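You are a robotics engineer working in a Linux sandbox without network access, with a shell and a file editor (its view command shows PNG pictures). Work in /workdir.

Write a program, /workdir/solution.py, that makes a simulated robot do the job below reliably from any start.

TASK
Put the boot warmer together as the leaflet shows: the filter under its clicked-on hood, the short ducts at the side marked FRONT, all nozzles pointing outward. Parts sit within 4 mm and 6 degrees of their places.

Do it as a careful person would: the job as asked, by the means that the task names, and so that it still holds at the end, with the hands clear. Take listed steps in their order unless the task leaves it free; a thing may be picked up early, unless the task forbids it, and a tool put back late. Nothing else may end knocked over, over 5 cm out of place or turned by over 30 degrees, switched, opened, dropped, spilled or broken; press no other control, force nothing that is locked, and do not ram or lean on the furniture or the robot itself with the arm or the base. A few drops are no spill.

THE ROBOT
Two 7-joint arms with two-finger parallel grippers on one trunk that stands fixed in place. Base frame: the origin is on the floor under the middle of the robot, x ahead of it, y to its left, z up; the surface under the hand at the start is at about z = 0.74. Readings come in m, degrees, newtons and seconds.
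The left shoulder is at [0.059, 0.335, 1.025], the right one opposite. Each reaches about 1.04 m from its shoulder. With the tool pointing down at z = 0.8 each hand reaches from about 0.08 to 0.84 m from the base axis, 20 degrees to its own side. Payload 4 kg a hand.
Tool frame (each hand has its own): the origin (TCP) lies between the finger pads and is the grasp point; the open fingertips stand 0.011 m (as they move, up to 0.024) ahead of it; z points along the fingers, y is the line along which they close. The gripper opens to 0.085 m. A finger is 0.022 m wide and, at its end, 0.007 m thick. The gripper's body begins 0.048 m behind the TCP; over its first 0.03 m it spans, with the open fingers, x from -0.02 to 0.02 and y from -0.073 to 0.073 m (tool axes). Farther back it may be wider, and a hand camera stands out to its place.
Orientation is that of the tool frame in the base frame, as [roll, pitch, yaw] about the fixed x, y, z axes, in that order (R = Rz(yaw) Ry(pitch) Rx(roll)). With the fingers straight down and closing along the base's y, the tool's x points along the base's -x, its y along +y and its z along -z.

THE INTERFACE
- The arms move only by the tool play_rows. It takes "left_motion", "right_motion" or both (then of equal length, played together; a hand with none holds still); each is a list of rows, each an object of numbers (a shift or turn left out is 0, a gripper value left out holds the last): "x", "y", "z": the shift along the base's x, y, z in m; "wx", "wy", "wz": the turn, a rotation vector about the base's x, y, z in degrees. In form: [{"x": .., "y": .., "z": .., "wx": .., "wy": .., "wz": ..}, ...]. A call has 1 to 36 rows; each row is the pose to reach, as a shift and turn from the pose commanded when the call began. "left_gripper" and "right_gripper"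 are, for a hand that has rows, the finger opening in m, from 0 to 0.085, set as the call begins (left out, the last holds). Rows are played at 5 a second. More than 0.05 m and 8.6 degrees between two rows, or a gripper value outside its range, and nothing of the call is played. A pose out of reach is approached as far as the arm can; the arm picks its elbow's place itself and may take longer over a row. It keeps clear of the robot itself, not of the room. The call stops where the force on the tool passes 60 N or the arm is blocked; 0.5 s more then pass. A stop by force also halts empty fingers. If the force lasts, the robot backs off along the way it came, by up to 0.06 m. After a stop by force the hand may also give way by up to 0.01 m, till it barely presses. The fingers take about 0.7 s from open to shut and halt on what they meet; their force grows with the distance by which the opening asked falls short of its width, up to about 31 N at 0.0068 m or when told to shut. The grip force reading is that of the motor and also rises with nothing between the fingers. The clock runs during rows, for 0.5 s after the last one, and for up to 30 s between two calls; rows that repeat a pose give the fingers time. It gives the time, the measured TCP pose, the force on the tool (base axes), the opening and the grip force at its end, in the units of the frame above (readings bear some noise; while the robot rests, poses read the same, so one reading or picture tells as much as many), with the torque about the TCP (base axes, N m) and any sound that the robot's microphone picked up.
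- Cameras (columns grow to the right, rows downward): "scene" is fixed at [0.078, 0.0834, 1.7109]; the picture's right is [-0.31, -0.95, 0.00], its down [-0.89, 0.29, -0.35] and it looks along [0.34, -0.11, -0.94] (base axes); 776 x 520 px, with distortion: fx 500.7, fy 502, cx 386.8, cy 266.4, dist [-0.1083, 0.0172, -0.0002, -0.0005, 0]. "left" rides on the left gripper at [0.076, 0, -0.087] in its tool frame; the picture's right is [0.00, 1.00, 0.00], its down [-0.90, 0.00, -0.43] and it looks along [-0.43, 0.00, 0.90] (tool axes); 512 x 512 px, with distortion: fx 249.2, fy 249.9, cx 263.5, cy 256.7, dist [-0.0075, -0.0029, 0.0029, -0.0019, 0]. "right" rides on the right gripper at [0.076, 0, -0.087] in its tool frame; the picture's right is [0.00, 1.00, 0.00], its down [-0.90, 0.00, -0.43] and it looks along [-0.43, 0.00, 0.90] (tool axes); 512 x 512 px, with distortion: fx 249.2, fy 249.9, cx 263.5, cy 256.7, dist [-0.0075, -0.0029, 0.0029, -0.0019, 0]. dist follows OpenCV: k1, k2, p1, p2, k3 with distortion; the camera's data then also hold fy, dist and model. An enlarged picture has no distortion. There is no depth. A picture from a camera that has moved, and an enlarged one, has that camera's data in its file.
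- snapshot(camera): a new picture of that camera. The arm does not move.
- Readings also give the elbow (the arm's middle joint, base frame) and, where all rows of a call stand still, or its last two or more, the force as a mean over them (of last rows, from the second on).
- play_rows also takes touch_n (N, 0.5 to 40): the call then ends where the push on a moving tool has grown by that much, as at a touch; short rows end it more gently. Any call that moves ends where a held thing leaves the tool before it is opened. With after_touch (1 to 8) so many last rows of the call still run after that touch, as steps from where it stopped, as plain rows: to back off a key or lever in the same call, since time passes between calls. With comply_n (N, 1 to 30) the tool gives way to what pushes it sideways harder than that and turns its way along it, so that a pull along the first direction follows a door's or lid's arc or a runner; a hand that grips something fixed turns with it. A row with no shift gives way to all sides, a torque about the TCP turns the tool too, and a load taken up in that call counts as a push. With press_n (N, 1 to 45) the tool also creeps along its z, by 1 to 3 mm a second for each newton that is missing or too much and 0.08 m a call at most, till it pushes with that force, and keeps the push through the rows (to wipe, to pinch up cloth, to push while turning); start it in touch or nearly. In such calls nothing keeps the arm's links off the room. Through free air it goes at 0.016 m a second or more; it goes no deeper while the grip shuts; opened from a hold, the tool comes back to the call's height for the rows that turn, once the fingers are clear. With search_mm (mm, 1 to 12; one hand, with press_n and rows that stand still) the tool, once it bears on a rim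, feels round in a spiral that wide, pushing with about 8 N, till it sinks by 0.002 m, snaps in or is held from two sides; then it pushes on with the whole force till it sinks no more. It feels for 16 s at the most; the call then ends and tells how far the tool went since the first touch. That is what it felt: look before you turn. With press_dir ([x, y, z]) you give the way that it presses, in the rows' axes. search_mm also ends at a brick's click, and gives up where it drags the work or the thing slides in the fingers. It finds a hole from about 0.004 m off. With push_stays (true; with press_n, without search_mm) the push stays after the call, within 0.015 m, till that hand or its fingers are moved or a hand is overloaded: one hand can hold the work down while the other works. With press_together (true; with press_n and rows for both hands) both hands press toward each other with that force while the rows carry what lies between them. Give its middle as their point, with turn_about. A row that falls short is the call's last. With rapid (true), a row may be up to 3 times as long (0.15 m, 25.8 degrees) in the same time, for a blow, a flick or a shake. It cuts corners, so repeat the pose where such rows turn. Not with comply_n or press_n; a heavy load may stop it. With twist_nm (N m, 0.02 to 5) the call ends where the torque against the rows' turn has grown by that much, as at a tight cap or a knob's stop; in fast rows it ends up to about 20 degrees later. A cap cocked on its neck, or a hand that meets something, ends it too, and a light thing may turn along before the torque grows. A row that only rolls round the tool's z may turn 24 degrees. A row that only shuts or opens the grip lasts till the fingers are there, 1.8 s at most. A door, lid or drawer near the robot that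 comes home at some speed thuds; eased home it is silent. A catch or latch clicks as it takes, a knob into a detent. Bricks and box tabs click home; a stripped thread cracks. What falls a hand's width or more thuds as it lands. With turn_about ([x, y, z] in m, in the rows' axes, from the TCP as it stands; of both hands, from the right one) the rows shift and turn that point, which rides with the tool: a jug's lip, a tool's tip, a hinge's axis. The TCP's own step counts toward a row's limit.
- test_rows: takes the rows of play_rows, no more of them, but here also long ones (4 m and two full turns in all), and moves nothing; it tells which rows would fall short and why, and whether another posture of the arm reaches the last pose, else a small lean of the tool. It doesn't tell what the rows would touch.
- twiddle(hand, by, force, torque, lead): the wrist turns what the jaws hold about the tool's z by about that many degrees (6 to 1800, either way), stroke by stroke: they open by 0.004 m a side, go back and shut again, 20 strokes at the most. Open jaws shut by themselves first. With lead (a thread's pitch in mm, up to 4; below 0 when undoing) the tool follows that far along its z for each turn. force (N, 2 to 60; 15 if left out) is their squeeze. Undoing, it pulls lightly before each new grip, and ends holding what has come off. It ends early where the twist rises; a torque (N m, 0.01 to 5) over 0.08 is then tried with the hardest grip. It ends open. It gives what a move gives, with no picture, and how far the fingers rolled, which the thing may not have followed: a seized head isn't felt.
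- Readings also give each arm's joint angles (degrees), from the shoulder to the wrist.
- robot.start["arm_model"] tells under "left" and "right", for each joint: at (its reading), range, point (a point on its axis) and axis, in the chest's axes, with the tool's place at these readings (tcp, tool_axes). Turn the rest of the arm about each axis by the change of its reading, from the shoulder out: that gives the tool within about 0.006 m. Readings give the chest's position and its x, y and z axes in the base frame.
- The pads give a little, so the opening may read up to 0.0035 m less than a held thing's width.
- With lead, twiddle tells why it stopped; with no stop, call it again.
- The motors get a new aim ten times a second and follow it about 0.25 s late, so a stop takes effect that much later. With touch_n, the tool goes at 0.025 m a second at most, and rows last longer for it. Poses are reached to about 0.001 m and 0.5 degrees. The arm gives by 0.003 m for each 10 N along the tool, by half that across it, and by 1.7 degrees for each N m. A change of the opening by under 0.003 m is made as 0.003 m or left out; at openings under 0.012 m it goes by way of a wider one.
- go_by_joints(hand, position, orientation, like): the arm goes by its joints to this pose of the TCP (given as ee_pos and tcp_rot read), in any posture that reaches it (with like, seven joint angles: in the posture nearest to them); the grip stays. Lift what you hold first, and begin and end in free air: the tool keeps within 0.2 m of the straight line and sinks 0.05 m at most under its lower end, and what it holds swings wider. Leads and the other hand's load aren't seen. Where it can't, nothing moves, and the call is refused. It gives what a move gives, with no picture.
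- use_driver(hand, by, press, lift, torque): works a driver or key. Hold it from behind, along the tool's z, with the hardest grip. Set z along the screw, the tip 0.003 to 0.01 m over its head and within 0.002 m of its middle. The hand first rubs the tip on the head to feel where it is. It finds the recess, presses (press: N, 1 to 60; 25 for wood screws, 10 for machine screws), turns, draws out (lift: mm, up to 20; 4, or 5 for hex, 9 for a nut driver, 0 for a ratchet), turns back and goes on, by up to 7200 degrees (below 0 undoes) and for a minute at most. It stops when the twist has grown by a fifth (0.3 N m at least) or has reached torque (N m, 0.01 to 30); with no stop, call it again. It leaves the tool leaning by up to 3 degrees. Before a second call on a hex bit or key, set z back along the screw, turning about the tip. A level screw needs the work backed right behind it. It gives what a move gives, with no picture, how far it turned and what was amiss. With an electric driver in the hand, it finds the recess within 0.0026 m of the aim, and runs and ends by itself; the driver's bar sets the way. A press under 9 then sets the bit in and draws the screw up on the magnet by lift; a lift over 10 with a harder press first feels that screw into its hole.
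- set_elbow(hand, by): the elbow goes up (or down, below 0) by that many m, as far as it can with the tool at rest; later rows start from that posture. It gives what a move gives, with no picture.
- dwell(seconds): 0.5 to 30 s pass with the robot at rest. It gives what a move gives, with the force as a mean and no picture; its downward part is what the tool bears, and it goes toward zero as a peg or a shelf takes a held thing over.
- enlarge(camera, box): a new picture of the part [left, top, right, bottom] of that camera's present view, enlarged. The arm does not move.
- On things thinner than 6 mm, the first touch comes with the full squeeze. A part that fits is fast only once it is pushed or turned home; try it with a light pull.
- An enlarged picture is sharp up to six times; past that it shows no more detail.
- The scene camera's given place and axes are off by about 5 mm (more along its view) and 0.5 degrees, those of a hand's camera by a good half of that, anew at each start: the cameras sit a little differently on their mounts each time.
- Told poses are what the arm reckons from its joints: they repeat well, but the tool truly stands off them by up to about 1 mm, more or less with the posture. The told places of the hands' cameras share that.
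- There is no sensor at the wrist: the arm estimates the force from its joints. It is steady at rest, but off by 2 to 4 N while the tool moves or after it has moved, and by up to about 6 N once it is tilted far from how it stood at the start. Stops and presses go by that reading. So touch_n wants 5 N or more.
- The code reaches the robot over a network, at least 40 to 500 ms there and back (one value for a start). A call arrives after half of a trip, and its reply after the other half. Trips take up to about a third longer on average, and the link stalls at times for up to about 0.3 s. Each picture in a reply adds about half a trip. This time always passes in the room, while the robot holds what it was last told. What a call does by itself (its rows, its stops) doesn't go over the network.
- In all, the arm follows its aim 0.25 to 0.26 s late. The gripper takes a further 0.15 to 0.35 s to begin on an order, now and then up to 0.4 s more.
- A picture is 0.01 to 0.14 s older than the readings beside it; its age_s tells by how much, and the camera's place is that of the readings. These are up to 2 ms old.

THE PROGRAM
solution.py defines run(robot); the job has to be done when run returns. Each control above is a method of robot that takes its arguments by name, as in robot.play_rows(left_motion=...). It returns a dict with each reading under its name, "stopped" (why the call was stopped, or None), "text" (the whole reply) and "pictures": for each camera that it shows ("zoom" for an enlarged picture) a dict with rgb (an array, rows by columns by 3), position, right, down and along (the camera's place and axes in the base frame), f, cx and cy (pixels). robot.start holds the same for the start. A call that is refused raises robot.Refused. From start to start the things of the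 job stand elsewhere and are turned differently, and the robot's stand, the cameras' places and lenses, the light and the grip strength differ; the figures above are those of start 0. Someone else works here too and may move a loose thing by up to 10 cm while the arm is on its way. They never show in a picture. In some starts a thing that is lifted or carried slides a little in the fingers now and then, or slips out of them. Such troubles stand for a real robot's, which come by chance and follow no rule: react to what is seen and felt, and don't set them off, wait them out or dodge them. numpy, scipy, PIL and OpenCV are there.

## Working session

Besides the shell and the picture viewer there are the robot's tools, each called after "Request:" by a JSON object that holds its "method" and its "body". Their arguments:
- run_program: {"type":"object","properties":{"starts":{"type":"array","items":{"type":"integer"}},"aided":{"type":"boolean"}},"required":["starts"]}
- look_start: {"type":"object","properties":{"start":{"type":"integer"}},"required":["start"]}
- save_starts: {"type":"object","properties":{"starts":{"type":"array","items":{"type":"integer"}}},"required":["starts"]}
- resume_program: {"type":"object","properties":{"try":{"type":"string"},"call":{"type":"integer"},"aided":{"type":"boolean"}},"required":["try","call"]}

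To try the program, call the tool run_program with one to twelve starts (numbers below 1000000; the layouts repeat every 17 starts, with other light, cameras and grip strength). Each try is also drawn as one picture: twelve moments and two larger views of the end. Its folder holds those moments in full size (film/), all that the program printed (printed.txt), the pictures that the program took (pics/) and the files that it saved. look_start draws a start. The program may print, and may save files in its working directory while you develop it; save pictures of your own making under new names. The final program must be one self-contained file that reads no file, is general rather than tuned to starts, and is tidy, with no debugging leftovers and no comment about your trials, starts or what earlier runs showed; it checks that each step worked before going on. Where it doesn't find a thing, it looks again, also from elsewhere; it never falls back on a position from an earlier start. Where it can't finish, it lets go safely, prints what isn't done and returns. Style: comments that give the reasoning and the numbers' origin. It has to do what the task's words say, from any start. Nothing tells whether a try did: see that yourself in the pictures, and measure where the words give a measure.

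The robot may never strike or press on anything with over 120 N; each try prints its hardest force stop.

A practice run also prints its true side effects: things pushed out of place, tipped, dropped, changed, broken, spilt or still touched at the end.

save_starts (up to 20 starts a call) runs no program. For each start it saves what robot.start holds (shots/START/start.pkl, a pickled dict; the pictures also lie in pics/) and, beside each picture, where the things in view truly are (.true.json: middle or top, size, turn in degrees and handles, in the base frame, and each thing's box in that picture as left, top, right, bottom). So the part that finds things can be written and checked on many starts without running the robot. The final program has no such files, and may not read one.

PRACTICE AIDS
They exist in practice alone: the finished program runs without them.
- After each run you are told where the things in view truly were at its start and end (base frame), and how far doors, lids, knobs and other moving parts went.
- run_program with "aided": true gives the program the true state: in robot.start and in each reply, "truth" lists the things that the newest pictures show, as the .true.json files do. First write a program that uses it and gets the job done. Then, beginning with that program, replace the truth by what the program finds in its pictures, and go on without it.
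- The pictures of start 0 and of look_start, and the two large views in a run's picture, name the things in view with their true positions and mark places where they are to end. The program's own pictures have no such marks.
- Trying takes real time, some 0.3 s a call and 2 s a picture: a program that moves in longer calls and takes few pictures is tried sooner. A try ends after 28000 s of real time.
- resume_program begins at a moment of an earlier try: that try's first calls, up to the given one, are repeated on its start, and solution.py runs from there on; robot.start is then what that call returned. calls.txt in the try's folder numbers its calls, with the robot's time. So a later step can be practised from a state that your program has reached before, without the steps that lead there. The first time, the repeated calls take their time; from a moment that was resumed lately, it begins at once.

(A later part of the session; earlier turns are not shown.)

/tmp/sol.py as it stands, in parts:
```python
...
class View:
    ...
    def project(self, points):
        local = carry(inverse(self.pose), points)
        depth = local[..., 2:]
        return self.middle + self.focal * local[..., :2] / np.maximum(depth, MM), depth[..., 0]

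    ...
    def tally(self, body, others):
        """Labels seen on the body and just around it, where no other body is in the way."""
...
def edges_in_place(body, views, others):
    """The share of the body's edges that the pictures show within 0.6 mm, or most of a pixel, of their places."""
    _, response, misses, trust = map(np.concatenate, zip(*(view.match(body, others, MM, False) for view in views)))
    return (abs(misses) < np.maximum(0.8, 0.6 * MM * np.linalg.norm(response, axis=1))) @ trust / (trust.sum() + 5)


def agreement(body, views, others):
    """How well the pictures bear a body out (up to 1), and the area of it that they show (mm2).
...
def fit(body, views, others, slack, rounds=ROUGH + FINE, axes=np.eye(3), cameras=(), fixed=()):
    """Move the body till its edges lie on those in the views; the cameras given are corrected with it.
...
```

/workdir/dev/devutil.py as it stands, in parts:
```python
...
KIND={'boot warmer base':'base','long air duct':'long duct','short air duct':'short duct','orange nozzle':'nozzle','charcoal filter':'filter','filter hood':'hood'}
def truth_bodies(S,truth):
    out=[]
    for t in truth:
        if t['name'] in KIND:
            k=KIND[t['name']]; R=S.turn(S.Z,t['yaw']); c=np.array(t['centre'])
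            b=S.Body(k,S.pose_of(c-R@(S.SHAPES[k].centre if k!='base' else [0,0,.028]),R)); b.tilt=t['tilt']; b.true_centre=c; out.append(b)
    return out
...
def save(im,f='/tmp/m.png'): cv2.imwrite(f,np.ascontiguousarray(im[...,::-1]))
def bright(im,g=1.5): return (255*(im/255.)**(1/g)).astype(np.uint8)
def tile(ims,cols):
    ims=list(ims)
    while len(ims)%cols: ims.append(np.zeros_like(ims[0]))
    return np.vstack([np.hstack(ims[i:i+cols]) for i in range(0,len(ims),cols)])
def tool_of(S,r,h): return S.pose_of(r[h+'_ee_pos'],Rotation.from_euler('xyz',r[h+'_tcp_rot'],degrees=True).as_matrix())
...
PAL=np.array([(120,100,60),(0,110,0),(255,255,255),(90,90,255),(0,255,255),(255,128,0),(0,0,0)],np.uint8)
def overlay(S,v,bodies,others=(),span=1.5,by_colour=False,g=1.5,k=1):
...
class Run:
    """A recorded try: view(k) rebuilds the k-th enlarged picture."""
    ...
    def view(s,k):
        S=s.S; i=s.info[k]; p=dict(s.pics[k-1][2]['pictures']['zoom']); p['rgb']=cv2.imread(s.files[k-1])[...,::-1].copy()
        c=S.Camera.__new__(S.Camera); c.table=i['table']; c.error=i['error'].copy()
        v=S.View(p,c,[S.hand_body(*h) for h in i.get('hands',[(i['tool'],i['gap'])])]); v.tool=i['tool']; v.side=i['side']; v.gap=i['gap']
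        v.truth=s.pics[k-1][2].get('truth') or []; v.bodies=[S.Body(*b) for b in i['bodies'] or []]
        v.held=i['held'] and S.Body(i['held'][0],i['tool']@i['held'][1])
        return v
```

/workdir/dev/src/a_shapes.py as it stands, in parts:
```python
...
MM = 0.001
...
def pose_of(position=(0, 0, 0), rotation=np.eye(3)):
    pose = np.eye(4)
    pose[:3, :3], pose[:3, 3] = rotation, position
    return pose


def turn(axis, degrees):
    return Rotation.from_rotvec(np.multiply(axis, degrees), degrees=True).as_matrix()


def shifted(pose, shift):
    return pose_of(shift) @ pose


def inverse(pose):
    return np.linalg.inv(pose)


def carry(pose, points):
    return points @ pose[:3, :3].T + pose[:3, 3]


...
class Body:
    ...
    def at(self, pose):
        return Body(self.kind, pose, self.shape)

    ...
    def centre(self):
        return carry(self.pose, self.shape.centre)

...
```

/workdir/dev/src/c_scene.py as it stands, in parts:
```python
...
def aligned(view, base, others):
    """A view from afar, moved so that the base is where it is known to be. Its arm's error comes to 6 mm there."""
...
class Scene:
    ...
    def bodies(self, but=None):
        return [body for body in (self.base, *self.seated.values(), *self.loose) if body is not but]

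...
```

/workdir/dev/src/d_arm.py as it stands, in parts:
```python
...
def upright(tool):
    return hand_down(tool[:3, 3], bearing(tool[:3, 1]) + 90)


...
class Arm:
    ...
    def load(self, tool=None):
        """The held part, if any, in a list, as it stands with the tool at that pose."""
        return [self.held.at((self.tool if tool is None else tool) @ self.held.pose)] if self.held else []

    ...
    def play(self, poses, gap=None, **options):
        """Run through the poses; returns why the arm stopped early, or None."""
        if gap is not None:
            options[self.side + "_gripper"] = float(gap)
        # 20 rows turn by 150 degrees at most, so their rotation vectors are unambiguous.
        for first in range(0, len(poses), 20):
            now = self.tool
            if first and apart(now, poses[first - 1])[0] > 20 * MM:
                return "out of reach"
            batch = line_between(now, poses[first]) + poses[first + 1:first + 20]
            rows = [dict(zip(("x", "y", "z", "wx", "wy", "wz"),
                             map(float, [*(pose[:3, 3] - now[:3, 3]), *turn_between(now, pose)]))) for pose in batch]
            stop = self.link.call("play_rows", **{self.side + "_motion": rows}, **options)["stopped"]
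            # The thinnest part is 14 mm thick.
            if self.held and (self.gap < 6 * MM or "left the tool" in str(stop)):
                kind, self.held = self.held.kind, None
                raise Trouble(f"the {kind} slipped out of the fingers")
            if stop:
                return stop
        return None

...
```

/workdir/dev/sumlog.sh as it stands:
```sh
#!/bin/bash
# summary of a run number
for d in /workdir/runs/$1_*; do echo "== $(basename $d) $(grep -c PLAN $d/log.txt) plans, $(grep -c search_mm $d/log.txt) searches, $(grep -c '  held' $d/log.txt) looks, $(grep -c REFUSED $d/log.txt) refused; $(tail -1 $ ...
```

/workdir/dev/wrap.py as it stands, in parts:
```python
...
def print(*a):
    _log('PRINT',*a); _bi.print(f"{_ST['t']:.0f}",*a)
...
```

```bash
cd /workdir/dev && ./sumlog.sh 018 0 | cut -c1-90; grep -h "swing" ../runs/018_*/log.txt | cut -c1-140 | head -5; sed -n 1,60p ../runs/018_start46/log.txt | grep -v "refit base\|gap\|swing" | sed 's/lean [0-9.]*\/0$//' | cut -c1-190
```

```text
== 018_start43 11 plans, 0 searches, 13 looks, 1 refused; [ 978.4 c420 p110] END real 817
== 018_start44 10 plans, 0 searches, 10 looks, 0 refused; [ 778.2 c383 p98] END real 664
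== 018_start45 10 plans, 0 searches, 11 looks, 0 refused; [ 762.2 c388 p101] END real 666
== 018_start46 14 plans, 0 searches, 16 looks, 0 refused; [1871.9 c760 p201] END real 1683
== 018_start47 10 plans, 0 searches, 10 looks, 0 refused; [ 784.7 c378 p98] END real 747
== 018_start48 11 plans, 1 searches, 12 looks, 0 refused; [ 855.7 c422 p107] END real 758
== 018_start49 10 plans, 0 searches, 10 looks, 0 refused; [1012.7 c430 p114] END real 919
== 018_start51 12 plans, 0 searches, 13 looks, 0 refused; [1000.6 c501 p129] END real 876
== 018_start55 10 plans, 0 searches, 10 looks, 0 refused; [ 738.3 c380 p98] END real 643
== 018_start57 10 plans, 0 searches, 10 looks, 0 refused; [ 844.9 c370 p98] END real 722
[ 319.1 c138 p41]   swing right [ 49. -11.  86. 125. -47.  72. -61.] [-124.   11.  -91.  124.  -48.   69.  -63.]
[ 462.4 c200 p55]   swing left [  3. -14.  48. 128. -39.  79. 118.] [-175.   13. -132.  127.  -40.   78.  117.]
[ 477.2 c205 p55]   swing right [  7.  54. -71.  23.  58. 116. 141.] [ 14.  47. -17.  23.  13. 110. 151.]
[ 557.3 c240 p64]   swing right [ 25. -12.  80. 126. -38.  84. -54.] [-149.   11.  -97.  125.  -40.   82.  -56.]
[ 109.6 c48 p20]   swing right [ 32. -10. 105. 122. -30.  95. -42.] [-145.   12.  -77.  121.  -31.   92.  -47.]
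[  74.3 c42 p18] CAL [[-3.02, 1.33, 0.2, 0.35, 0.03, 0.04], [-0.89, 0.28, -4.1, 0.0, -0.06, -0.21]] [0.8, 0.84]
[  84.0 c46 p20] SCENE 6 views; base [533.6, 124.6, 770.0] -10.1 seated [] [-0.17, -0.12, -0.11, -0.1, -0.11, -0.17, -0.07, -0.03, -0.07, -0.06] loose no[480,-72,784]0/0.81 no[381,271,784]0/
[ 271.8 c94 p36] SCENE 14 views; base [533.4, 124.3, 769.9] -10.1 seated [] [-0.11, -0.09, -0.08, -0.11, -0.1, -0.17, -0.08, -0.04, -0.07, -0.06] loose no[317,-101,784]0/0.82 no[480,-72,784]
[ 271.8 c94 p36] PLAN place 0 filter direct left w 14.0 tilt 0 0 from [325.0, 166.0, 765.0] lean 0 to [533.0, 124.0, 787.0] lean 0 real 394
[ 322.1 c102 p38]   refit filter [0.4, 0.7, -0.0] 0.1 [0.95, 0.95, 0.94] vs truth [0.1, 0.6, -0.0] yaw 0.2 
[ 327.9 c106 p38]   feel -0.3 F [-0.5, -1.2, 1.6]
[ 337.0 c115 p41]   held [0.0, -0.2, 0.0] turn [0.6, 0.1, 0.1] n 3 0.89 [0.83, 0.65] vs truth [-0.4, 0.5, -0.4] yaw 0.2 lean 0.7/1
[ 347.4 c120 p41]   feel 6.0 F [0.2, -0.5, 2.7]
[ 350.6 c124 p43]   seated? filter 0.88 ([0.2, -1.0, 0.2], 0.4) vs truth [0.2, 0.6, -0.1] yaw -0.2 
[ 350.6 c124 p43] PLAN place 1 hood direct left w 25.0 tilt 0 0 from [349.0, 91.0, 750.0] lean 0 to [534.0, 125.0, 806.0] lean 0 real 448
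[ 382.8 c134 p45]   refit hood [-0.3, 0.8, -0.0] 0.0 [0.94, 0.94, 0.84] vs truth [-0.3, 0.1, 0.5] yaw -0.2 
[ 388.8 c138 p45]   feel -0.4 F [0.0, -1.6, 1.4]
[ 399.4 c147 p48]   held [2.2, -0.2, 0.0] turn [0.1, 1.9, 0.2] n 3 0.88 [0.82, 0.79] vs truth [0.5, 2.2, 2.8] yaw -0.3 
[ 407.9 c151 p48]   feel 10.8 F [0.9, -0.1, -1.1]
[ 409.3 c152 p48]    play {'press_n': 12, 'press_dir': [0, 0, -1]} z [534.3, 122.9, 834.2] F [-1.8, 0.8, 13.7]   
[ 410.6 c153 p48]    play {'press_n': 12, 'press_dir': [0, 0, -1]} z [534.6, 122.8, 834.2] F [-1.0, 1.0, 12.2]   
[ 412.0 c154 p48]    play {'press_n': 20, 'press_dir': [0, 0, -1]} z [534.7, 122.3, 832.6] F [-1.7, 0.9, 19.1]   
[ 413.4 c155 p48]    play {'press_n': 27, 'press_dir': [0, 0, -1]} z [534.6, 122.3, 832.5] F [-4.6, 2.5, 26.6]   
[ 414.9 c156 p48]    play {'press_n': 6, 'press_dir': [0, 0, -1]} z [534.6, 122.5, 832.5] F [1.8, -2.6, 4.9]   
[ 418.5 c160 p50]   seated? hood 0.91 ([0.6, -3.3, 0.3], 0.1) False
[ 418.5 c160 p50] PRINT Looking again: the hood does not sit in its place.
[ 496.1 c189 p58] SCENE 6 views; base [533.6, 124.6, 770.0] -10.1 seated [0, 1] [-0.0, 0.85, -0.11, -0.13, -0.12, -0.17, -0.09, -0.04, -0.09, -0.06] loose no[480,-72,784]0/0.81 no[381,271,78
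[ 684.0 c237 p74] SCENE 14 views; base [533.4, 124.4, 769.9] -10.1 seated [0, 1] [-0.0, 0.84, -0.12, -0.13, -0.11, -0.17, -0.08, -0.05, -0.05, -0.07] loose no[317,-101,784]0/0.83 no[480,-72,
[ 732.4 c245 p75]   feel 6.5 F [0.0, -0.5, 0.4]
[ 733.8 c246 p75]    play {'press_n': 20, 'press_dir': [0, 0, -1]} z [533.7, 124.4, 840.9] F [-3.5, 1.9, 19.6]   
[ 735.2 c247 p75]    play {'press_n': 32, 'press_dir': [0, 0, -1]} z [533.7, 124.4, 840.8] F [-7.2, 4.0, 32.1]   
[ 736.6 c248 p75]    play {'press_n': 45, 'press_dir': [0, 0, -1]} z [533.7, 124.4, 840.7] F [-11.4, 6.3, 46.3]   
[ 738.0 c249 p75]    play {'press_n': 6, 'press_dir': [0, 0, -1]} z [533.8, 124.4, 841.0] F [0.6, -0.3, 5.8]   
[ 739.4 c250 p75] PLAN place 1 hood DETOUR left w 25.0 tilt 0 0 from [534.0, 122.0, 806.0] lean 0 to [648.0, 320.0, 750.0] lean 0 real 791
[ 766.5 c260 p77]   refit hood [0.9, -0.8, 0.0] 0.2 [0.97, 0.96, 0.97] vs truth [-0.1, -1.1, 0.4] yaw -0.2 
[ 772.5 c264 p77]   feel -0.2 F [-0.5, -0.7, 0.9]
[ 782.9 c273 p80]   held [-0.4, 0.3, -0.0] turn [-0.1, -0.5, 0.0] n 3 0.85 [0.83, 0.74] vs truth [-0.2, -1.8, -0.9] yaw -0.4 
[ 790.6 c277 p80]   feel 5.5 F [1.8, -2.1, 0.9]
[ 793.8 c280 p81]   refit hood [-0.8, 0.3, 0.0] 0.1 [0.97, 0.97, 0.97] vs truth [0.2, -0.7, 0.5] yaw -0.1 
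[ 793.8 c280 p81] PLAN place 1 hood direct left w 25.0 tilt 0 0 from [647.0, 320.0, 751.0] lean 0 to [533.0, 124.0, 806.0] lean 0 real 832
[ 829.3 c290 p83]   refit hood [0.1, 1.4, -0.0] 0.2 [0.87, 0.87, 0.87] vs truth [0.2, 0.7, 0.5] yaw 0.1 
[ 835.3 c294 p83]   feel -0.0 F [1.6, -1.0, 0.3]
[ 842.0 c300 p86]   held [-0.2, 0.0, 0.0] turn [0.0, 0.1, 0.5] n 3 0.86 [0.89, 0.63] vs truth [0.4, 0.9, 0.0] yaw 0.4 
[ 850.4 c304 p86]   feel 7.7 F [0.8, -1.1, 0.1]
[ 851.8 c305 p86]    play {'press_n': 12, 'press_dir': [0, 0, -1]} z [534.3, 124.8, 830.7] F [-1.8, 0.8, 12.9]   
[ 853.2 c306 p86]    play {'press_n': 20, 'press_dir': [0, 0, -1]} z [534.0, 125.3, 830.0] F [-4.6, 1.7, 20.3]  HEARD snap 
[ 854.6 c307 p86]    play {'press_n': 6, 'press_dir': [0, 0, -1]} z [534.0, 125.3, 830.0] F [0.0, -0.8, 4.4]   
[ 858.2 c311 p88]   seated? hood 0.87 ([-0.1, 0.0, 0.1], 0.4) vs truth [-0.0, 0.5, -0.6] yaw -0.0 
[ 858.2 c311 p88] PLAN place 2 long duct direct left w 32.6 tilt 0 0 from [552.0, 256.0, 800.0] lean 0 to [604.0, 156.0, 840.0] lean 0 real 882
[ 885.9 c321 p90]   refit long duct [-0.3, 0.5, 0.0] 1.7 [0.91, 0.9, 0.91] vs truth [-0.5, -0.2, 0.5] yaw -0.1 
[ 893.5 c325 p90]   feel -0.2 F [0.3, -0.9, -1.3]
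```

```bash
cd /workdir/dev && grep -B4 "cannot take" ../runs/018_start51/log.txt | cut -c1-170
```

```text
[ 231.2 c117 p36]   feel -0.5 F [0.4, 0.5, -0.2]
[ 236.6 c121 p36]   gap 32.5
[ 242.2 c125 p38]   refit base [-0.1, -0.3, 0.0] 0.0 [0.93, 0.93, 0.93] vs truth [-0.2, 0.6, 1.9] yaw -0.4 lean 0.0/0
[ 242.2 c126 p39]   held [1.6, -0.2, -0.0] turn [-0.4, 0.6, 0.1] n 24 0.77 [0.61, 0.56] vs truth [-3.2, -15.1, 28.0] yaw 0.3 lean 0.4/17
[ 248.6 c129 p39] PRINT Looking again: the left hand cannot take up its pose.
--
[ 377.4 c178 p50]   feel 0.1 F [1.4, 0.2, 0.1]
[ 382.4 c182 p50]   gap 32.5
[ 388.1 c186 p52]   refit base [0.2, -0.3, 0.0] 0.1 [0.9, 0.9, 0.9] vs truth [-0.3, 0.4, 2.0] yaw -0.4 lean 0.0/0
[ 388.1 c187 p53]   held [0.5, -0.3, -6.3] turn [0.3, -0.7, 0.0] n 24 0.76 [0.7, 0.7] vs truth [-0.7, -0.7, 33.4] yaw -0.0 lean 0.8/1
[ 394.6 c190 p53] PRINT Looking again: the left hand cannot take up its pose.
```

```bash
cd /workdir/dev && grep "PLAN place [23]" ../runs/018_start51/log.txt | cut -c1-150; python3 - <<'EOF'
import pickle,numpy as np
rec=pickle.load(open('/workdir/runs/018_start51/rec.pkl','rb'))['rec']
for n in list(range(121,132))+list(range(182,192)):
    name,k,r=rec[n-1]
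    if name=='enlarge': continue
    T=[(np.round(np.array(t['centre'])*1e3).astype(int).tolist(),t['tilt']) for t in r.get('truth') or [] if t['name']=='long air duct' and np.linalg.norm(np.array(t['centre'][:2])-r['left_ee_pos'][:2])<.08]
    m=k.get('left_motion'); 
    print(n,name[:4],m and (len(m),[round(m[-1][c]*(1e3 if len(c)==1 else 1),1) for c in('x','y','z','wx','wy','wz')]),np.round(np.array(r['left_ee_pos'])*1e3,1).tolist(),r['left_tcp_rot'],np.round(r['left_joint angles']).astype(int).tolist(),r['left_contact_force'],round(r['left_finger_gap']*1e3,1),(r['stopped'] or '')[:30],T)
r=rec[127][2]; print(r['right_ee_pos'],r['right_elbow'],r['left_elbow']); print([l for l in r['text'].split('\n') if ':' not in l or len(l)>90])
EOF
```

```text
[ 200.4 c103 p34] PLAN place 2 long duct direct left w 32.6 tilt 0 0 from [550.0, 182.0, 800.0] lean 0 to [465.0, 9.0, 840.0] lean 0 real 222
[ 340.4 c166 p48] PLAN place 2 long duct direct left w 32.6 tilt 0 0 from [518.0, 190.0, 800.0] lean 0 to [465.0, 9.0, 840.0] lean 0 real 353
[ 486.5 c227 p62] PLAN place 2 long duct direct right w 32.6 tilt 0 0 from [517.0, -119.0, 800.0] lean 0 to [465.0, 9.0, 840.0] lean 0 real 473
[ 544.0 c256 p69] PLAN place 3 long duct direct left w 32.6 tilt 0 0 from [511.0, 189.0, 801.0] lean 0 to [592.0, 23.0, 840.0] lean 0 real 517
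121 play (1, [0.0, 0.0, 0.0, 0.0, 0.0, 0.0]) [549.5, 180.9, 849.8] [-179.9, -0.3, 1.6] [5, 40, -19, 89, 16, 53, -31] [1.1, 0.1, -0.1] 32.5  [([550, 181, 801], 0)]
122 play (4, [-0.5, 0.0, 30.3, -0.1, 0.3, -0.1]) [548.7, 181.0, 880.4] [179.9, 0.2, 1.2] [5, 38, -20, 87, 14, 58, -30] [-0.3, 0.2, -2.1] 32.5  [([551, 181, 801], 1)]
123 play (18, [-83.6, -172.1, 53.6, -0.0, -0.2, -84.7]) [465.0, 8.3, 936.6] [-179.4, 0.2, -83.6] [15, 40, -43, 80, 28, 70, 23] [0.9, 1.5, 5.8] 32.9  [([469, 22, 859], 17)]
127 play (3, [-0.6, 1.3, -2.6, 0.4, 0.2, 0.2]) [464.9, 8.3, 936.6] [-179.4, 0.0, -83.4] [15, 40, -43, 81, 28, 70, 23] [1.1, 0.9, 8.6] 32.9  [([469, 21, 859], 17)]
128 play (3, [-0.5, 1.3, -2.6, 0.6, 0.2, 0.0]) [464.8, 7.9, 936.6] [-179.4, 0.3, -83.2] [15, 40, -43, 80, 28, 70, 23] [1.2, -0.7, 12.2] 32.9  [([469, 21, 858], 17)]
129 play (3, [-0.4, 1.7, -2.6, 0.3, 0.2, -0.2]) [464.5, 8.2, 936.5] [-179.3, 0.2, -83.3] [15, 40, -43, 80, 28, 70, 23] [0.3, -0.8, 17.7] 32.9  [([469, 21, 858], 17)]
130 go_b None [464.1, 8.9, 936.5] [-179.4, 0.3, -83.2] [15, 40, -43, 81, 28, 70, 23] [0.2, -0.7, 15.4] 32.9  [([468, 22, 858], 17)]
131 play None [464.0, 8.9, 936.5] [-179.4, 0.3, -83.2] [15, 40, -43, 80, 28, 70, 23] [-0.1, -0.6, 15.8] 32.9  [([468, 22, 858], 17)]
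182 play (1, [0.0, 0.0, 0.0, 0.0, 0.0, 0.0]) [517.9, 189.8, 850.8] [179.8, -0.1, 0.6] [3, 38, -22, 96, 17, 50, -32] [-0.3, -0.1, 0.2] 32.5  [([518, 190, 801], 0)]
183 play (3, [-0.6, -0.3, 29.3, 0.2, 0.1, 0.4]) [517.1, 188.9, 880.0] [-179.7, 0.0, 1.1] [2, 35, -24, 94, 17, 55, -33] [-0.3, 0.6, -0.8] 32.5  [([518, 189, 801], 1)]
184 play (19, [-52.3, -180.4, 54.0, -0.2, 0.2, -84.4]) [464.2, 8.8, 933.7] [179.6, 0.1, -83.0] [14, 41, -45, 80, 29, 71, 22] [-0.2, -0.1, -1.2] 32.5  [([464, 9, 856], 2)]
188 play (3, [0.5, 0.6, -6.0, -0.8, -0.2, -0.4]) [464.7, 8.4, 933.5] [179.6, -0.1, -83.7] [14, 41, -45, 80, 29, 71, 23] [-2.8, 0.2, 9.9] 32.5  [([465, 8, 856], 2)]
189 play (3, [-0.0, 1.0, -5.8, -0.6, -0.2, 0.3]) [465.1, 6.8, 932.7] [-179.6, -1.5, -83.4] [13, 41, -45, 82, 29, 68, 22] [-2.4, -1.7, 15.5] 32.5  [([465, 7, 856], 3)]
190 play (3, [-0.4, 2.6, -5.0, 0.7, 0.8, -0.0]) [465.4, 6.7, 932.4] [-180.0, -1.4, -83.6] [13, 41, -45, 81, 29, 69, 23] [-1.2, -3.2, 23.1] 32.5  [([466, 7, 856], 3)]
191 go_b None [465.6, 6.7, 932.2] [-179.9, -1.4, -83.7] [13, 41, -45, 81, 29, 69, 23] [-0.3, -2.9, 23.1] 32.5  [([466, 8, 855], 3)]
[0.2452, -0.3732, 1.09] [-0.0188, -0.3659, 1.437] [0.32, 0.2672, 1.3501]
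[]
```

```bash
cd /workdir/dev && cat t27.py; grep "  held" ../runs/018_start51/log.txt | cut -c1-170; python3 - <<'EOF'
import pickle,numpy as np
rec=pickle.load(open('/workdir/runs/018_start51/rec.pkl','rb'))['rec']
for n,(name,k,r) in enumerate(rec):
    for h in('left','right'):
        if k.get(h+'_gripper')==0: print(n+1,h,r[h+'_finger_force'],r[h+'_finger_gap'],'->',rec[n+1][2][h+'_finger_force'],rec[n+1][2][h+'_finger_gap'],end=' | ')
EOF
python3 t27.py 018_start51:39 018_start51:53
```

```text
from devutil import *
S=load(); ims=[]
for a in sys.argv[1:]:
    name,k=a.split(':'); k=int(k); R=Run(S,name); own=R.view(k-1); side=R.view(k); b=own.held
    side=S.aligned(side,own.bodies[0],own.bodies[1:]+[b]); O=own.bodies
    t=min([t for t in own.truth if KIND.get(t['name'])==b.kind],key=lambda t:np.linalg.norm(b.centre-t['centre']))
    print(a,'belief-truth',((b.centre-t['centre'])*1e3).round(1),'lean',round(S.lean_of(b),1),t['tilt'],'own',round(S.edges_in_place(b,[own],O),2),'side',np.round(S.agreement(b,[side],O),2))
    f=S.fit(b,[own],O,(1.5,1.5,.05,.5,.5,.5),[(2.5,False)]+S.FINE)[0]; g=S.fit(b,[side],O,(1.5,1.5,3,1,1,1),[(3,False)]+S.FINE)[0]
    print('   fitted own',round(S.edges_in_place(f,[own],O),2),'side',np.round(S.agreement(g,[side],O),2),((g.centre-b.centre)*1e3).round(1))
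    ims+=[cv2.resize(overlay(S,v,[x],O),(600,600)) for v,x in ((own,f),(side,g))]
save(tile(ims,2))
[ 129.8 c63 p25]   held [-0.3, 0.0, -0.0] turn [0.3, 0.2, -0.0] n 3 0.79 [0.89, 0.72] vs truth [-0.2, 1.3, -1.4] yaw -0.5 lean 0.4/0
[ 183.7 c92 p32]   held [0.7, -0.1, -0.0] turn [0.2, -0.4, 0.1] n 3 0.89 [0.79, 0.65] vs truth [0.2, 1.7, 0.3] yaw -0.2 lean 0.5/0
[ 242.2 c126 p39]   held [1.6, -0.2, -0.0] turn [-0.4, 0.6, 0.1] n 24 0.77 [0.61, 0.56] vs truth [-3.2, -15.1, 28.0] yaw 0.3 lean 0.4/17
[ 388.1 c187 p53]   held [0.5, -0.3, -6.3] turn [0.3, -0.7, 0.0] n 24 0.76 [0.7, 0.7] vs truth [-0.7, -0.7, 33.4] yaw -0.0 lean 0.8/1
[ 531.8 c248 p67]   held [-0.1, -0.6, 0.0] turn [0.4, 0.4, -0.3] n 3 0.89 [0.8, 0.6] vs truth [-0.3, -1.1, 0.0] yaw -0.0 lean 0.4/0
[ 585.8 c279 p74]   held [0.2, -0.0, 2.6] turn [0.1, 0.1, -0.0] n 3 0.83 [0.77, 0.85] vs truth [0.0, 0.2, 0.3] yaw 0.1 lean 0.3/0
[ 641.0 c310 p81]   held [-0.3, -0.1, -0.0] turn [-0.0, 0.6, -0.1] n 3 0.77 [0.81, 0.54] vs truth [0.2, 0.4, -0.1] yaw -0.4 lean 0.6/0
[ 699.4 c340 p88]   held [0.4, -0.6, 0.0] turn [-0.1, -0.1, -0.2] n 3 0.76 [0.89, 0.63] vs truth [-1.0, -0.3, 0.4] yaw -0.4 lean 0.2/0
[ 756.3 c369 p95]   held [-1.0, -0.2, 4.6] turn [-0.2, 3.2, -0.1] n 3 0.87 [0.86, 0.9] vs truth [-0.5, 0.2, 0.2] yaw -0.4 lean 3.4/2
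[ 761.0 c375 p98]   held [0.3, -0.1, 4.8] turn [-0.1, 2.7, -0.1] n 3 0.87 [0.87, 0.89] vs truth [-0.7, -0.6, -0.5] yaw 0.0 lean 2.7/2
[ 810.5 c403 p105]   held [-0.2, 0.1, 0.0] turn [0.0, 0.2, -0.0] n 3 0.94 [0.82, 0.61] vs truth [-0.3, -0.1, 0.5] yaw -0.3 lean 0.7/1
[ 868.9 c434 p112]   held [0.5, -0.1, 0.0] turn [0.4, 0.5, -0.2] n 3 0.82 [0.85, 0.65] vs truth [-0.7, -0.1, 0.1] yaw 0.1 lean 0.9/1
[ 917.3 c463 p119]   held [-0.1, -0.0, 0.0] turn [0.1, 0.4, 0.0] n 3 0.86 [0.92, 0.66] vs truth [-0.5, -0.5, 0.5] yaw 0.5 lean 0.6/0
58 left 38.8 0.0139 -> 38.6 0.0139 | 87 left 39.2 0.0248 -> 39.6 0.0248 | 121 left 38.7 0.0325 -> 38.1 0.0325 | 182 left 39.0 0.0325 -> 32.2 0.0325 | 243 right 39.1 0.0329 -> 38.9 0.0329 | 274 left 38.6 0.0329 -> 39.2 0.0325 | 305 left 38.4 0.0325 -> 38.5 0.0325 | 334 right 38.7 0.0325 -> 38.6 0.0325 | 363 right 38.9 0.0325 -> 38.4 0.0325 | 398 left 38.5 0.0325 -> 39.1 0.0325 | 429 left 39.0 0.0325 -> 39.0 0.0325 | 457 left 38.5 0.0325 -> 38.4 0.0325 | 018_start51:39 belief-truth [ -3.5 -13.5  28. ] lean 0.6 17 own 0.39 side [5.50000e-01 4.05272e+03]
   fitted own 0.51 side [5.90000e-01 3.93666e+03] [-1.1  0.7  1.2]
018_start51:53 belief-truth [-0.2 -0.2 28.1] lean 0.4 2 own 0.58 side [6.60000e-01 3.92552e+03]
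   fitted own 0.69 side [7.0000e-01 3.9833e+03] [ 0.3 -0.1  0. ]
```

View /tmp/m.png

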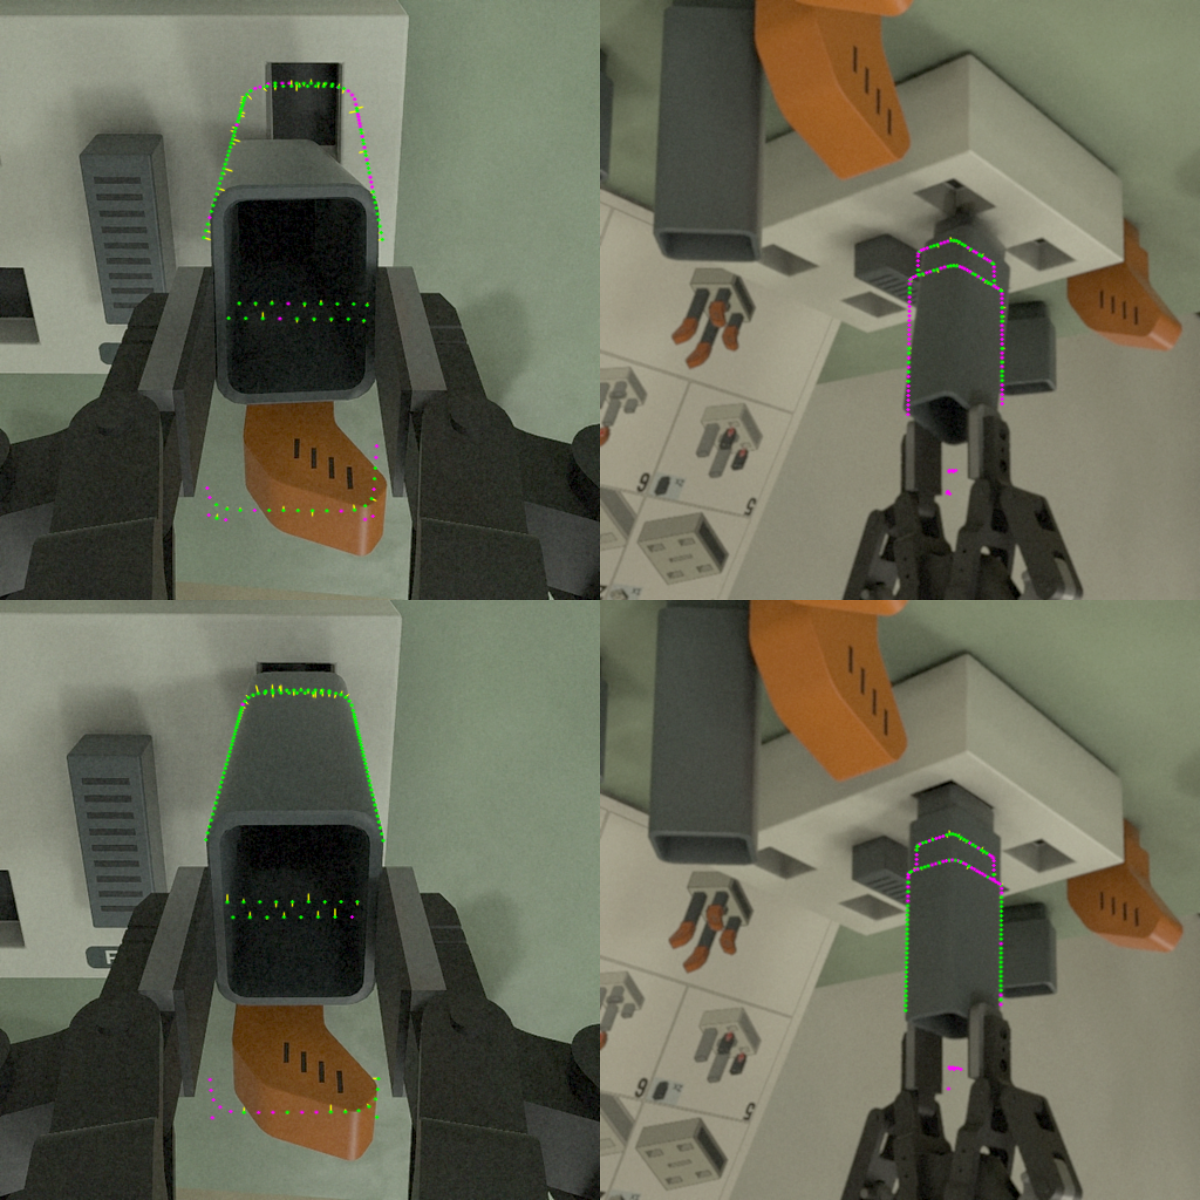

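```bash
cd /workdir/dev && cat > t34.py <<'EOF'
from devutil import *
S=load(); MM=1e-3
name,k=sys.argv[1].split(':'); k=int(k); R=Run(S,name); own=R.view(k-1); side=R.view(k); known=own.held; tool=own.tool
side=S.aligned(side,own.bodies[0],own.bodies[1:]+[known]); O=own.bodies; axes=S.upright(tool)[:3,:3]; ims=[]
for tip in eval(sys.argv[2]):
  for slide in (0,6,12,18,24,30,-6):
    way=-S.Z
    tipped = known.at(tool @ S.pose_of(rotation=S.turn(S.Y, tip)) @ S.inverse(tool) @ known.pose)
    seen = S.fit(known.at(S.shifted(tipped.pose, slide * MM * way)), [side], O,(1.5, 1.5, 3, 1, 1 + abs(tip) / 4, 1), [(3, False)] + S.FINE, axes)[0]
    rise = (seen.centre - tipped.centre)[2]
    guess, slack = known.at(S.shifted(tipped.pose, way * rise / way[2])), (2.5, 1.5, 0.5, 0.7, 4, 0.7)
    body = S.fit(guess, [own], O, slack, [(2.5, False)] + S.FINE, axes)[0]
    print(tip,slide,round(rise*1e3,1),'own',round(S.edges_in_place(body,[own],O),2),'side',round(S.agreement(seen,[side],O)[0],2),round(S.edges_in_place(seen,[side],O),2))
    if slide==30: ims=[cv2.resize(overlay(S,v,[x],O),(600,600)) for v,x in ((own,body),(side,seen))]
save(tile(ims,2))
EOF
python3 t34.py 018_start51:53 [0]; cat t28.py
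```

```text
0 0 0.0 own 0.64 side 0.7 0.44
0 6 -6.1 own 0.73 side 0.68 0.4
0 12 -14.0 own 0.56 side 0.72 0.46
0 18 -17.0 own 0.61 side 0.74 0.5
0 24 -27.6 own 0.59 side 0.81 0.62
0 30 -27.8 own 0.64 side 0.83 0.66
0 -6 6.2 own 0.82 side 0.72 0.49
# re-run held_fit on all recorded held looks
from devutil import *
from multiprocessing import Pool
S=load(); cv2.setNumThreads(1)
def one(name):
    R=Run(S,name); out=[]
    for k in sorted(R.info):
        i=R.info[k]; j=R.info.get(k-1)
        if j and j['held'] and not i['held'] and i['loads'] and R.pics[k-2][1]['box']!=[0,0,512,512]:
            own=R.view(k-1); side=R.view(k); b=own.held; O=[S.Body(*x) for x in i['bodies']]
            side=S.aligned(side,O[0],O[1:]+[b]); f=S.held_fit(b,own.tool,own,side,O)
            T=[t for t in own.truth+side.truth if KIND.get(t['name'])==b.kind]
            if not T: continue
            t=min(T,key=lambda t:np.linalg.norm(b.centre-t['centre']))
            e0=(b.centre-t['centre'])*1e3; e=None if f is None else (f.centre-t['centre'])*1e3
            out.append((name,k,b.kind,e0.round(1),None if e is None else e.round(1),None if f is None else round(S.lean_of(f)-t['tilt'],1)))
    return out
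names=[os.path.basename(d) for g in sys.argv[1:] for d in sorted(glob.glob('/workdir/runs/'+g))]
with Pool(2) as p: out=sum(p.map(one,names),[])
print(len(out),'looks')
for o in out:
    if o[4] is None or np.linalg.norm(o[4])>3 or np.linalg.norm(o[3])>4: print(*o)
```

View /tmp/m.png

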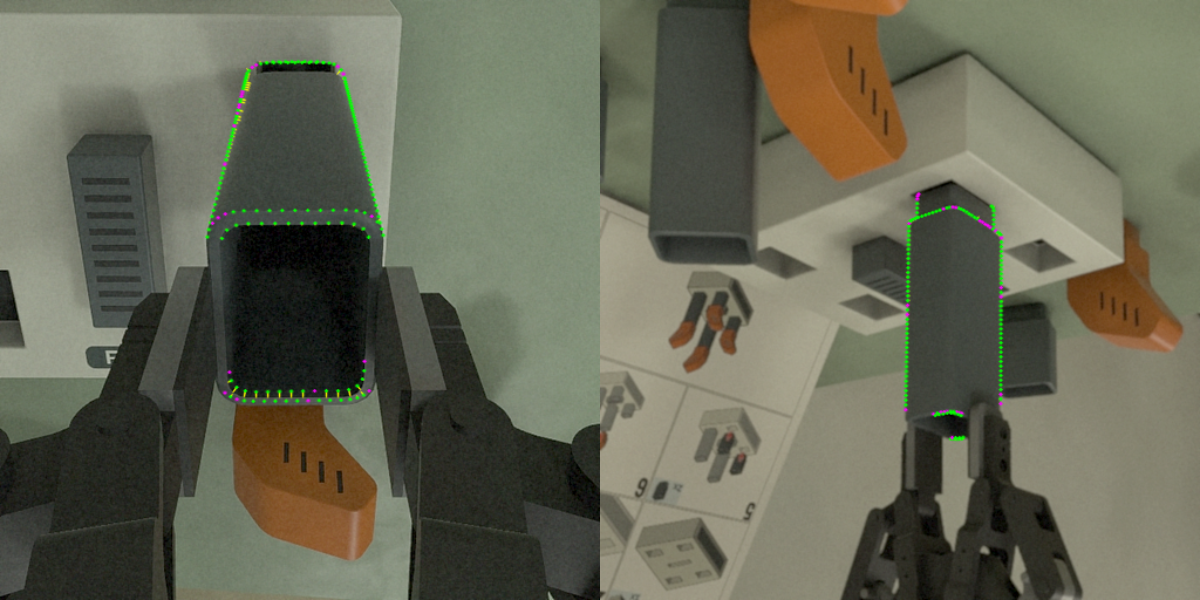

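```bash
cd /workdir/dev && grep -h SCENE ../runs/018_start46/log.txt | head -2 | sed 's/.*loose//'; for s in 43 49; do grep -h SCENE ../runs/018_start$s/log.txt | head -2 | sed 's/base.*loose//'; done; grep -h SCENE ../runs/017_start40/log.txt | head -2 | sed 's/base.*loose//'; grep -B6 "long duct does not" ../runs/018_start46/log.txt | cut -c1-170; grep -B5 -A1 "search_mm" ../runs/018_start48/log.txt | cut -c1-190; grep -B3 -A3 "feel 2[0-9]\|feel 1[0-9]" ../runs/018_start43/log.txt | cut -c1-150
```

```text
 no[480,-72,784]0/0.81 no[381,271,784]0/0.83 no[343,360,784]0/0.80 no[317,-101,784]0/0.83 fi[325,166,765]0/0.81 lo[552,256,800]0/0.72 sh[587,-100,773]0/0.75 lo[619,-36,800]0/0.73 ho[349,92,750]0/0.86
 no[317,-101,784]0/0.82 no[480,-72,784]0/0.79 no[381,271,784]0/0.81 no[343,360,784]0/0.82 fi[325,166,765]0/0.81 lo[552,256,800]0/0.73 sh[587,-100,773]0/0.74 lo[619,-35,801]0/0.74 ho[349,91,750]0/0.86 sh[448,350,773]0/0.65
[  94.5 c44 p20] SCENE 6 views;  no[423,187,784]0/0.83 no[634,-174,784]0/0.84 no[399,67,784]0/0.87 no[769,-207,784]0/0.86 fi[466,3,765]0/0.82 lo[732,-48,800]0/0.81 lo[573,270,800]0/0.83 sh[489,232,773]0/0.76 sh[867,-100,773]0/0.83 ho[511,-50,750]0/0.87
[ 978.4 c420 p110] SCENE 6 views;  
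[  90.1 c46 p20] SCENE 6 views;  no[398,164,784]0/0.86 no[276,240,784]0/0.82 no[331,-163,784]0/0.88 no[315,-261,784]0/0.82 fi[346,79,765]0/0.79 lo[526,-157,800]0/0.79 sh[448,-291,773]0/0.78 lo[546,179,800]0/0.78 ho[340,7,750]0/0.89
[ 285.8 c94 p36] SCENE 14 views;  no[276,240,784]0/0.82 no[331,-163,784]0/0.87 no[398,164,784]0/0.84 no[315,-261,784]0/0.84 fi[345,79,765]0/0.79 lo[525,-157,800]0/0.80 sh[448,-292,773]0/0.78 lo[546,179,800]0/0.77 sh[447,223,773]0/0.70 ho[340,7,750]0/0.88
[  76.9 c44 p20] SCENE 6 views;  no[381,-7,784]0/0.75 no[323,-306,784]0/0.80 no[421,-271,784]0/0.80 no[349,131,784]0/0.77 fi[275,49,765]0/0.66 lo[478,43,800]0/0.77 lo[541,-261,800]0/0.74 sh[553,-386,773]0/0.67 ho[252,-120,750]0/0.64
[ 261.0 c92 p36] SCENE 14 views;  no[380,-7,784]0/0.78 no[349,131,784]0/0.76 no[323,-306,784]0/0.76 no[422,-270,784]0/0.78 fi[276,48,765]0/0.72 lo[478,42,800]0/0.77 lo[541,-261,800]0/0.75 sh[553,-386,773]0/0.70 sh[446,146,773]0/0.69 ho[258,-118,750]0/0.75
[ 909.9 c338 p94]   stray 351
[ 909.9 c339 p95]   refit base [-0.1, 0.0, 0.0] 0.1 [0.9, 0.89, 0.92] vs truth [-0.2, 0.2, 1.9] yaw -0.4 lean 0.0/0
[ 909.9 c340 p96]   held [-2.9, -0.4, -5.8] turn [0.6, -2.4, 0.3] n 24 0.91 [0.74, 0.61] vs truth [2.0, 3.8, -4.0] yaw -0.2 lean 2.5/4
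[ 919.8 c344 p96]   feel 11.1 F [0.0, -1.0, 1.4]
[ 921.2 c345 p96]    play {'press_n': 12, 'press_dir': [0, 0, -1]} z [603.1, 154.3, 918.2] F [-0.4, -0.1, 11.8]   
[ 924.8 c349 p98]   seated? long duct 0.73 ([-0.3, -1.9, 2.9], 1.6) False
[ 924.8 c349 p98] PRINT Looking again: the long duct does not sit in its place.
[ 752.7 c376 p94]   held [-0.6, 0.3, -0.1] turn [0.0, -0.9, 0.1] n 7 0.92 [0.94, 0.93] vs truth [-0.7, -1.6, 0.7] yaw 0.4 lean 1.0/0
[ 761.3 c380 p94]   feel 22.3 F [0.0, -1.3, -0.3]
[ 762.5 c383 p96]   refit base [-0.5, 0.2, -0.0] 0.0 [0.83, 0.75, 0.75] vs truth [-0.1, 0.9, 2.1] yaw -0.7 lean 0.1/0
[ 762.5 c384 p97]   held [-0.9, -0.3, -0.2] turn [-0.0, -0.7, 0.1] n 7 0.93 [0.91, 0.91] vs truth [-2.1, -1.7, 0.8] yaw 0.3 lean 0.7/1
[ 769.8 c387 p97]   feel 22.2 F [0.9, 0.5, -0.1]
[ 777.2 c388 p97]    play {'press_n': 10, 'press_dir': [0, 0, -1], 'search_mm': 3} z [669.4, 51.1, 892.4] F [0.0, 0.9, -1.4] stopped in row 4 (right hand): it sank and bears again, or is hel
[ 780.5 c392 p99]   seated? nozzle 0.82 ([-0.3, -0.5, -1.3], 0.8) vs truth [0.5, -0.5, -0.1] yaw -0.7 lean 0.1/0
```

```bash
cd /workdir/dev && cat > t35.py <<'EOF'
# true slides of held parts, in the tool frame
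from devutil import *
S=load()
for d in sorted(sum((glob.glob('/workdir/runs/'+g) for g in sys.argv[1:]),[])):
    rec=pickle.load(open(d+'/rec.pkl','rb'))['rec']; hold=None; out=[]; n=0
    for i,(name,k,r) in enumerate(rec):
        if name!='play_rows' or not r: continue
        h='left' if 'left_motion' in k else 'right'; g=k.get(h+'_gripper'); t=tool_of(S,r,h)
        T=[x for x in r.get('truth') or [] if x['name'] in KIND and 'base' not in x['name']]
        if g==0 and r[h+'_finger_gap']>.008 and T:
            x=min(T,key=lambda x:np.linalg.norm(np.array(x['centre'])[:2]-t[:2,3])); hold=[h,x['name'],S.carry(S.inverse(t),np.array(x['centre'])),i]; n+=1
        elif hold and h==hold[0]:
            if g: hold=None; continue
            if r[h+'_finger_gap']<.006 or 'left the tool' in str(r['stopped']): out.append(f"{KIND[hold[1]][:4]}+{i-hold[3]}:OUT"); hold=None; continue
            T=[x for x in T if x['name']==hold[1]]
            if not T: continue
            x=min(T,key=lambda x:np.linalg.norm(S.carry(S.inverse(t),np.array(x['centre']))-hold[2])); p=S.carry(S.inverse(t),np.array(x['centre']))
            if .0025<np.linalg.norm(p-hold[2])<.05: out.append(f"{KIND[hold[1]][:4]}+{i-hold[3]}{'T' if 'touch_n' in k or 'press_n' in k else ''}:{((p-hold[2])*1e3).round().astype(int).tolist()}/{x['tilt']}".replace(' ',''))
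            if np.linalg.norm(p-hold[2])<.05: hold[2]=p
    if out: print(d[-11:],n,' '.join(out))
EOF
python3 t35.py '01[12]_*' '01[78]_*'
```

```text
011_start17 10 shor+2:[0,1,9]/2 shor+1:[1,0,11]/1
012_start18 12 long+2:[-1,0,2]/1 long+7:[0,0,5]/0 nozz+1:[0,0,4]/0 nozz+2:[1,0,6]/4
012_start20 13 hood+1:OUT shor+2:OUT shor+2:OUT nozz+2:OUT
012_start21 12 long+2:[0,1,18]/1 nozz+2:[0,1,6]/3 nozz+2:[0,1,5]/2 nozz+3:[0,-1,3]/3 nozz+3:[1,-1,5]/4
012_start23 14 nozz+3:[0,0,7]/2
012_start24 10 hood+2:[1,-2,0]/1 long+2:[3,0,0]/1
012_start28 12 long+1:[4,1,27]/2 shor+1:[-2,0,3]/1 shor+2:[-6,-1,7]/2 nozz+3:[1,0,3]/3 nozz+2:[0,1,6]/3
017_start37 11 hood+2:OUT long+2:[-1,-1,21]/2 nozz+2:[0,0,3]/2
017_start39 11 long+2:[-1,0,4]/1 long+6:[0,0,5]/1
018_start43 11 shor+2:[0,1,6]/25 nozz+3:[0,0,3]/2 nozz+1:[-4,1,30]/0
018_start46 14 long+1:[-8,0,20]/4 nozz+1:[0,0,4]/1 nozz+2:[0,0,4]/5 nozz+2:[1,1,4]/3 nozz+2:OUT
018_start51 12 long+1:[2,0,31]/1 long+2:[-15,-5,-2]/17 long+1:[1,1,29]/1 long+7:[-3,1,-1]/3 long+11:[-1,0,3]/5 long+2:[0,0,3]/0 nozz+1:[-1,1,5]/2 nozz+7:[0,0,4]/2
018_start55 10 hood+2:[1,-1,3]/0 long+9T:[-1,-1,5]/0
```

```bash
cd /workdir/dev && cat > t36.py <<'EOF'
from devutil import *
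S=load(); ims=[]
for name,xy in (('018_start46',(.448,.35)),('018_start49',(.447,.224))):
    R=Run(S,name); V=[R.view(k) for k in range(7,19,2)]
    B=truth_bodies(S,R.start['truth']); b=min(B,key=lambda b:np.linalg.norm(b.centre[:2]-xy)); O=[o for o in B if o is not b]
    b=S.fit(b,V,O,S.STANDING,S.FINE)[0]; row=[];row2=[]
    print(name,np.round(S.agreement(b,V,O),2),round(S.edges_in_place(b,V,O),2),sum(v.tally(b,O) for v in V).round())
    for v in V:
        c=v.project(b.centre)[0]; M=np.float32([[2,0,100-2*c[0]],[0,2,100-2*c[1]]])
        row.append(cv2.warpAffine(bright(v.rgb),M,(200,200))); row2.append(cv2.warpAffine(PAL[v.labels],M,(200,200),flags=cv2.INTER_NEAREST))
    ims+=row+row2
save(tile(ims,6))
EOF
python3 t36.py
```

```text
018_start46 [5.40000e-01 1.43209e+04] 0.31 [[   53.  2234.  1048. 10986.     0.     0.]
 [ 1100.  4456.   148.    29.     0.     0.]]
018_start49 [6.100000e-01 1.579223e+04] 0.5 [[1.7450e+03 1.7200e+03 7.0900e+02 1.1615e+04 0.0000e+00 4.0000e+00]
 [7.0400e+02 4.7460e+03 4.8000e+01 2.7000e+01 0.0000e+00 0.0000e+00]]
```

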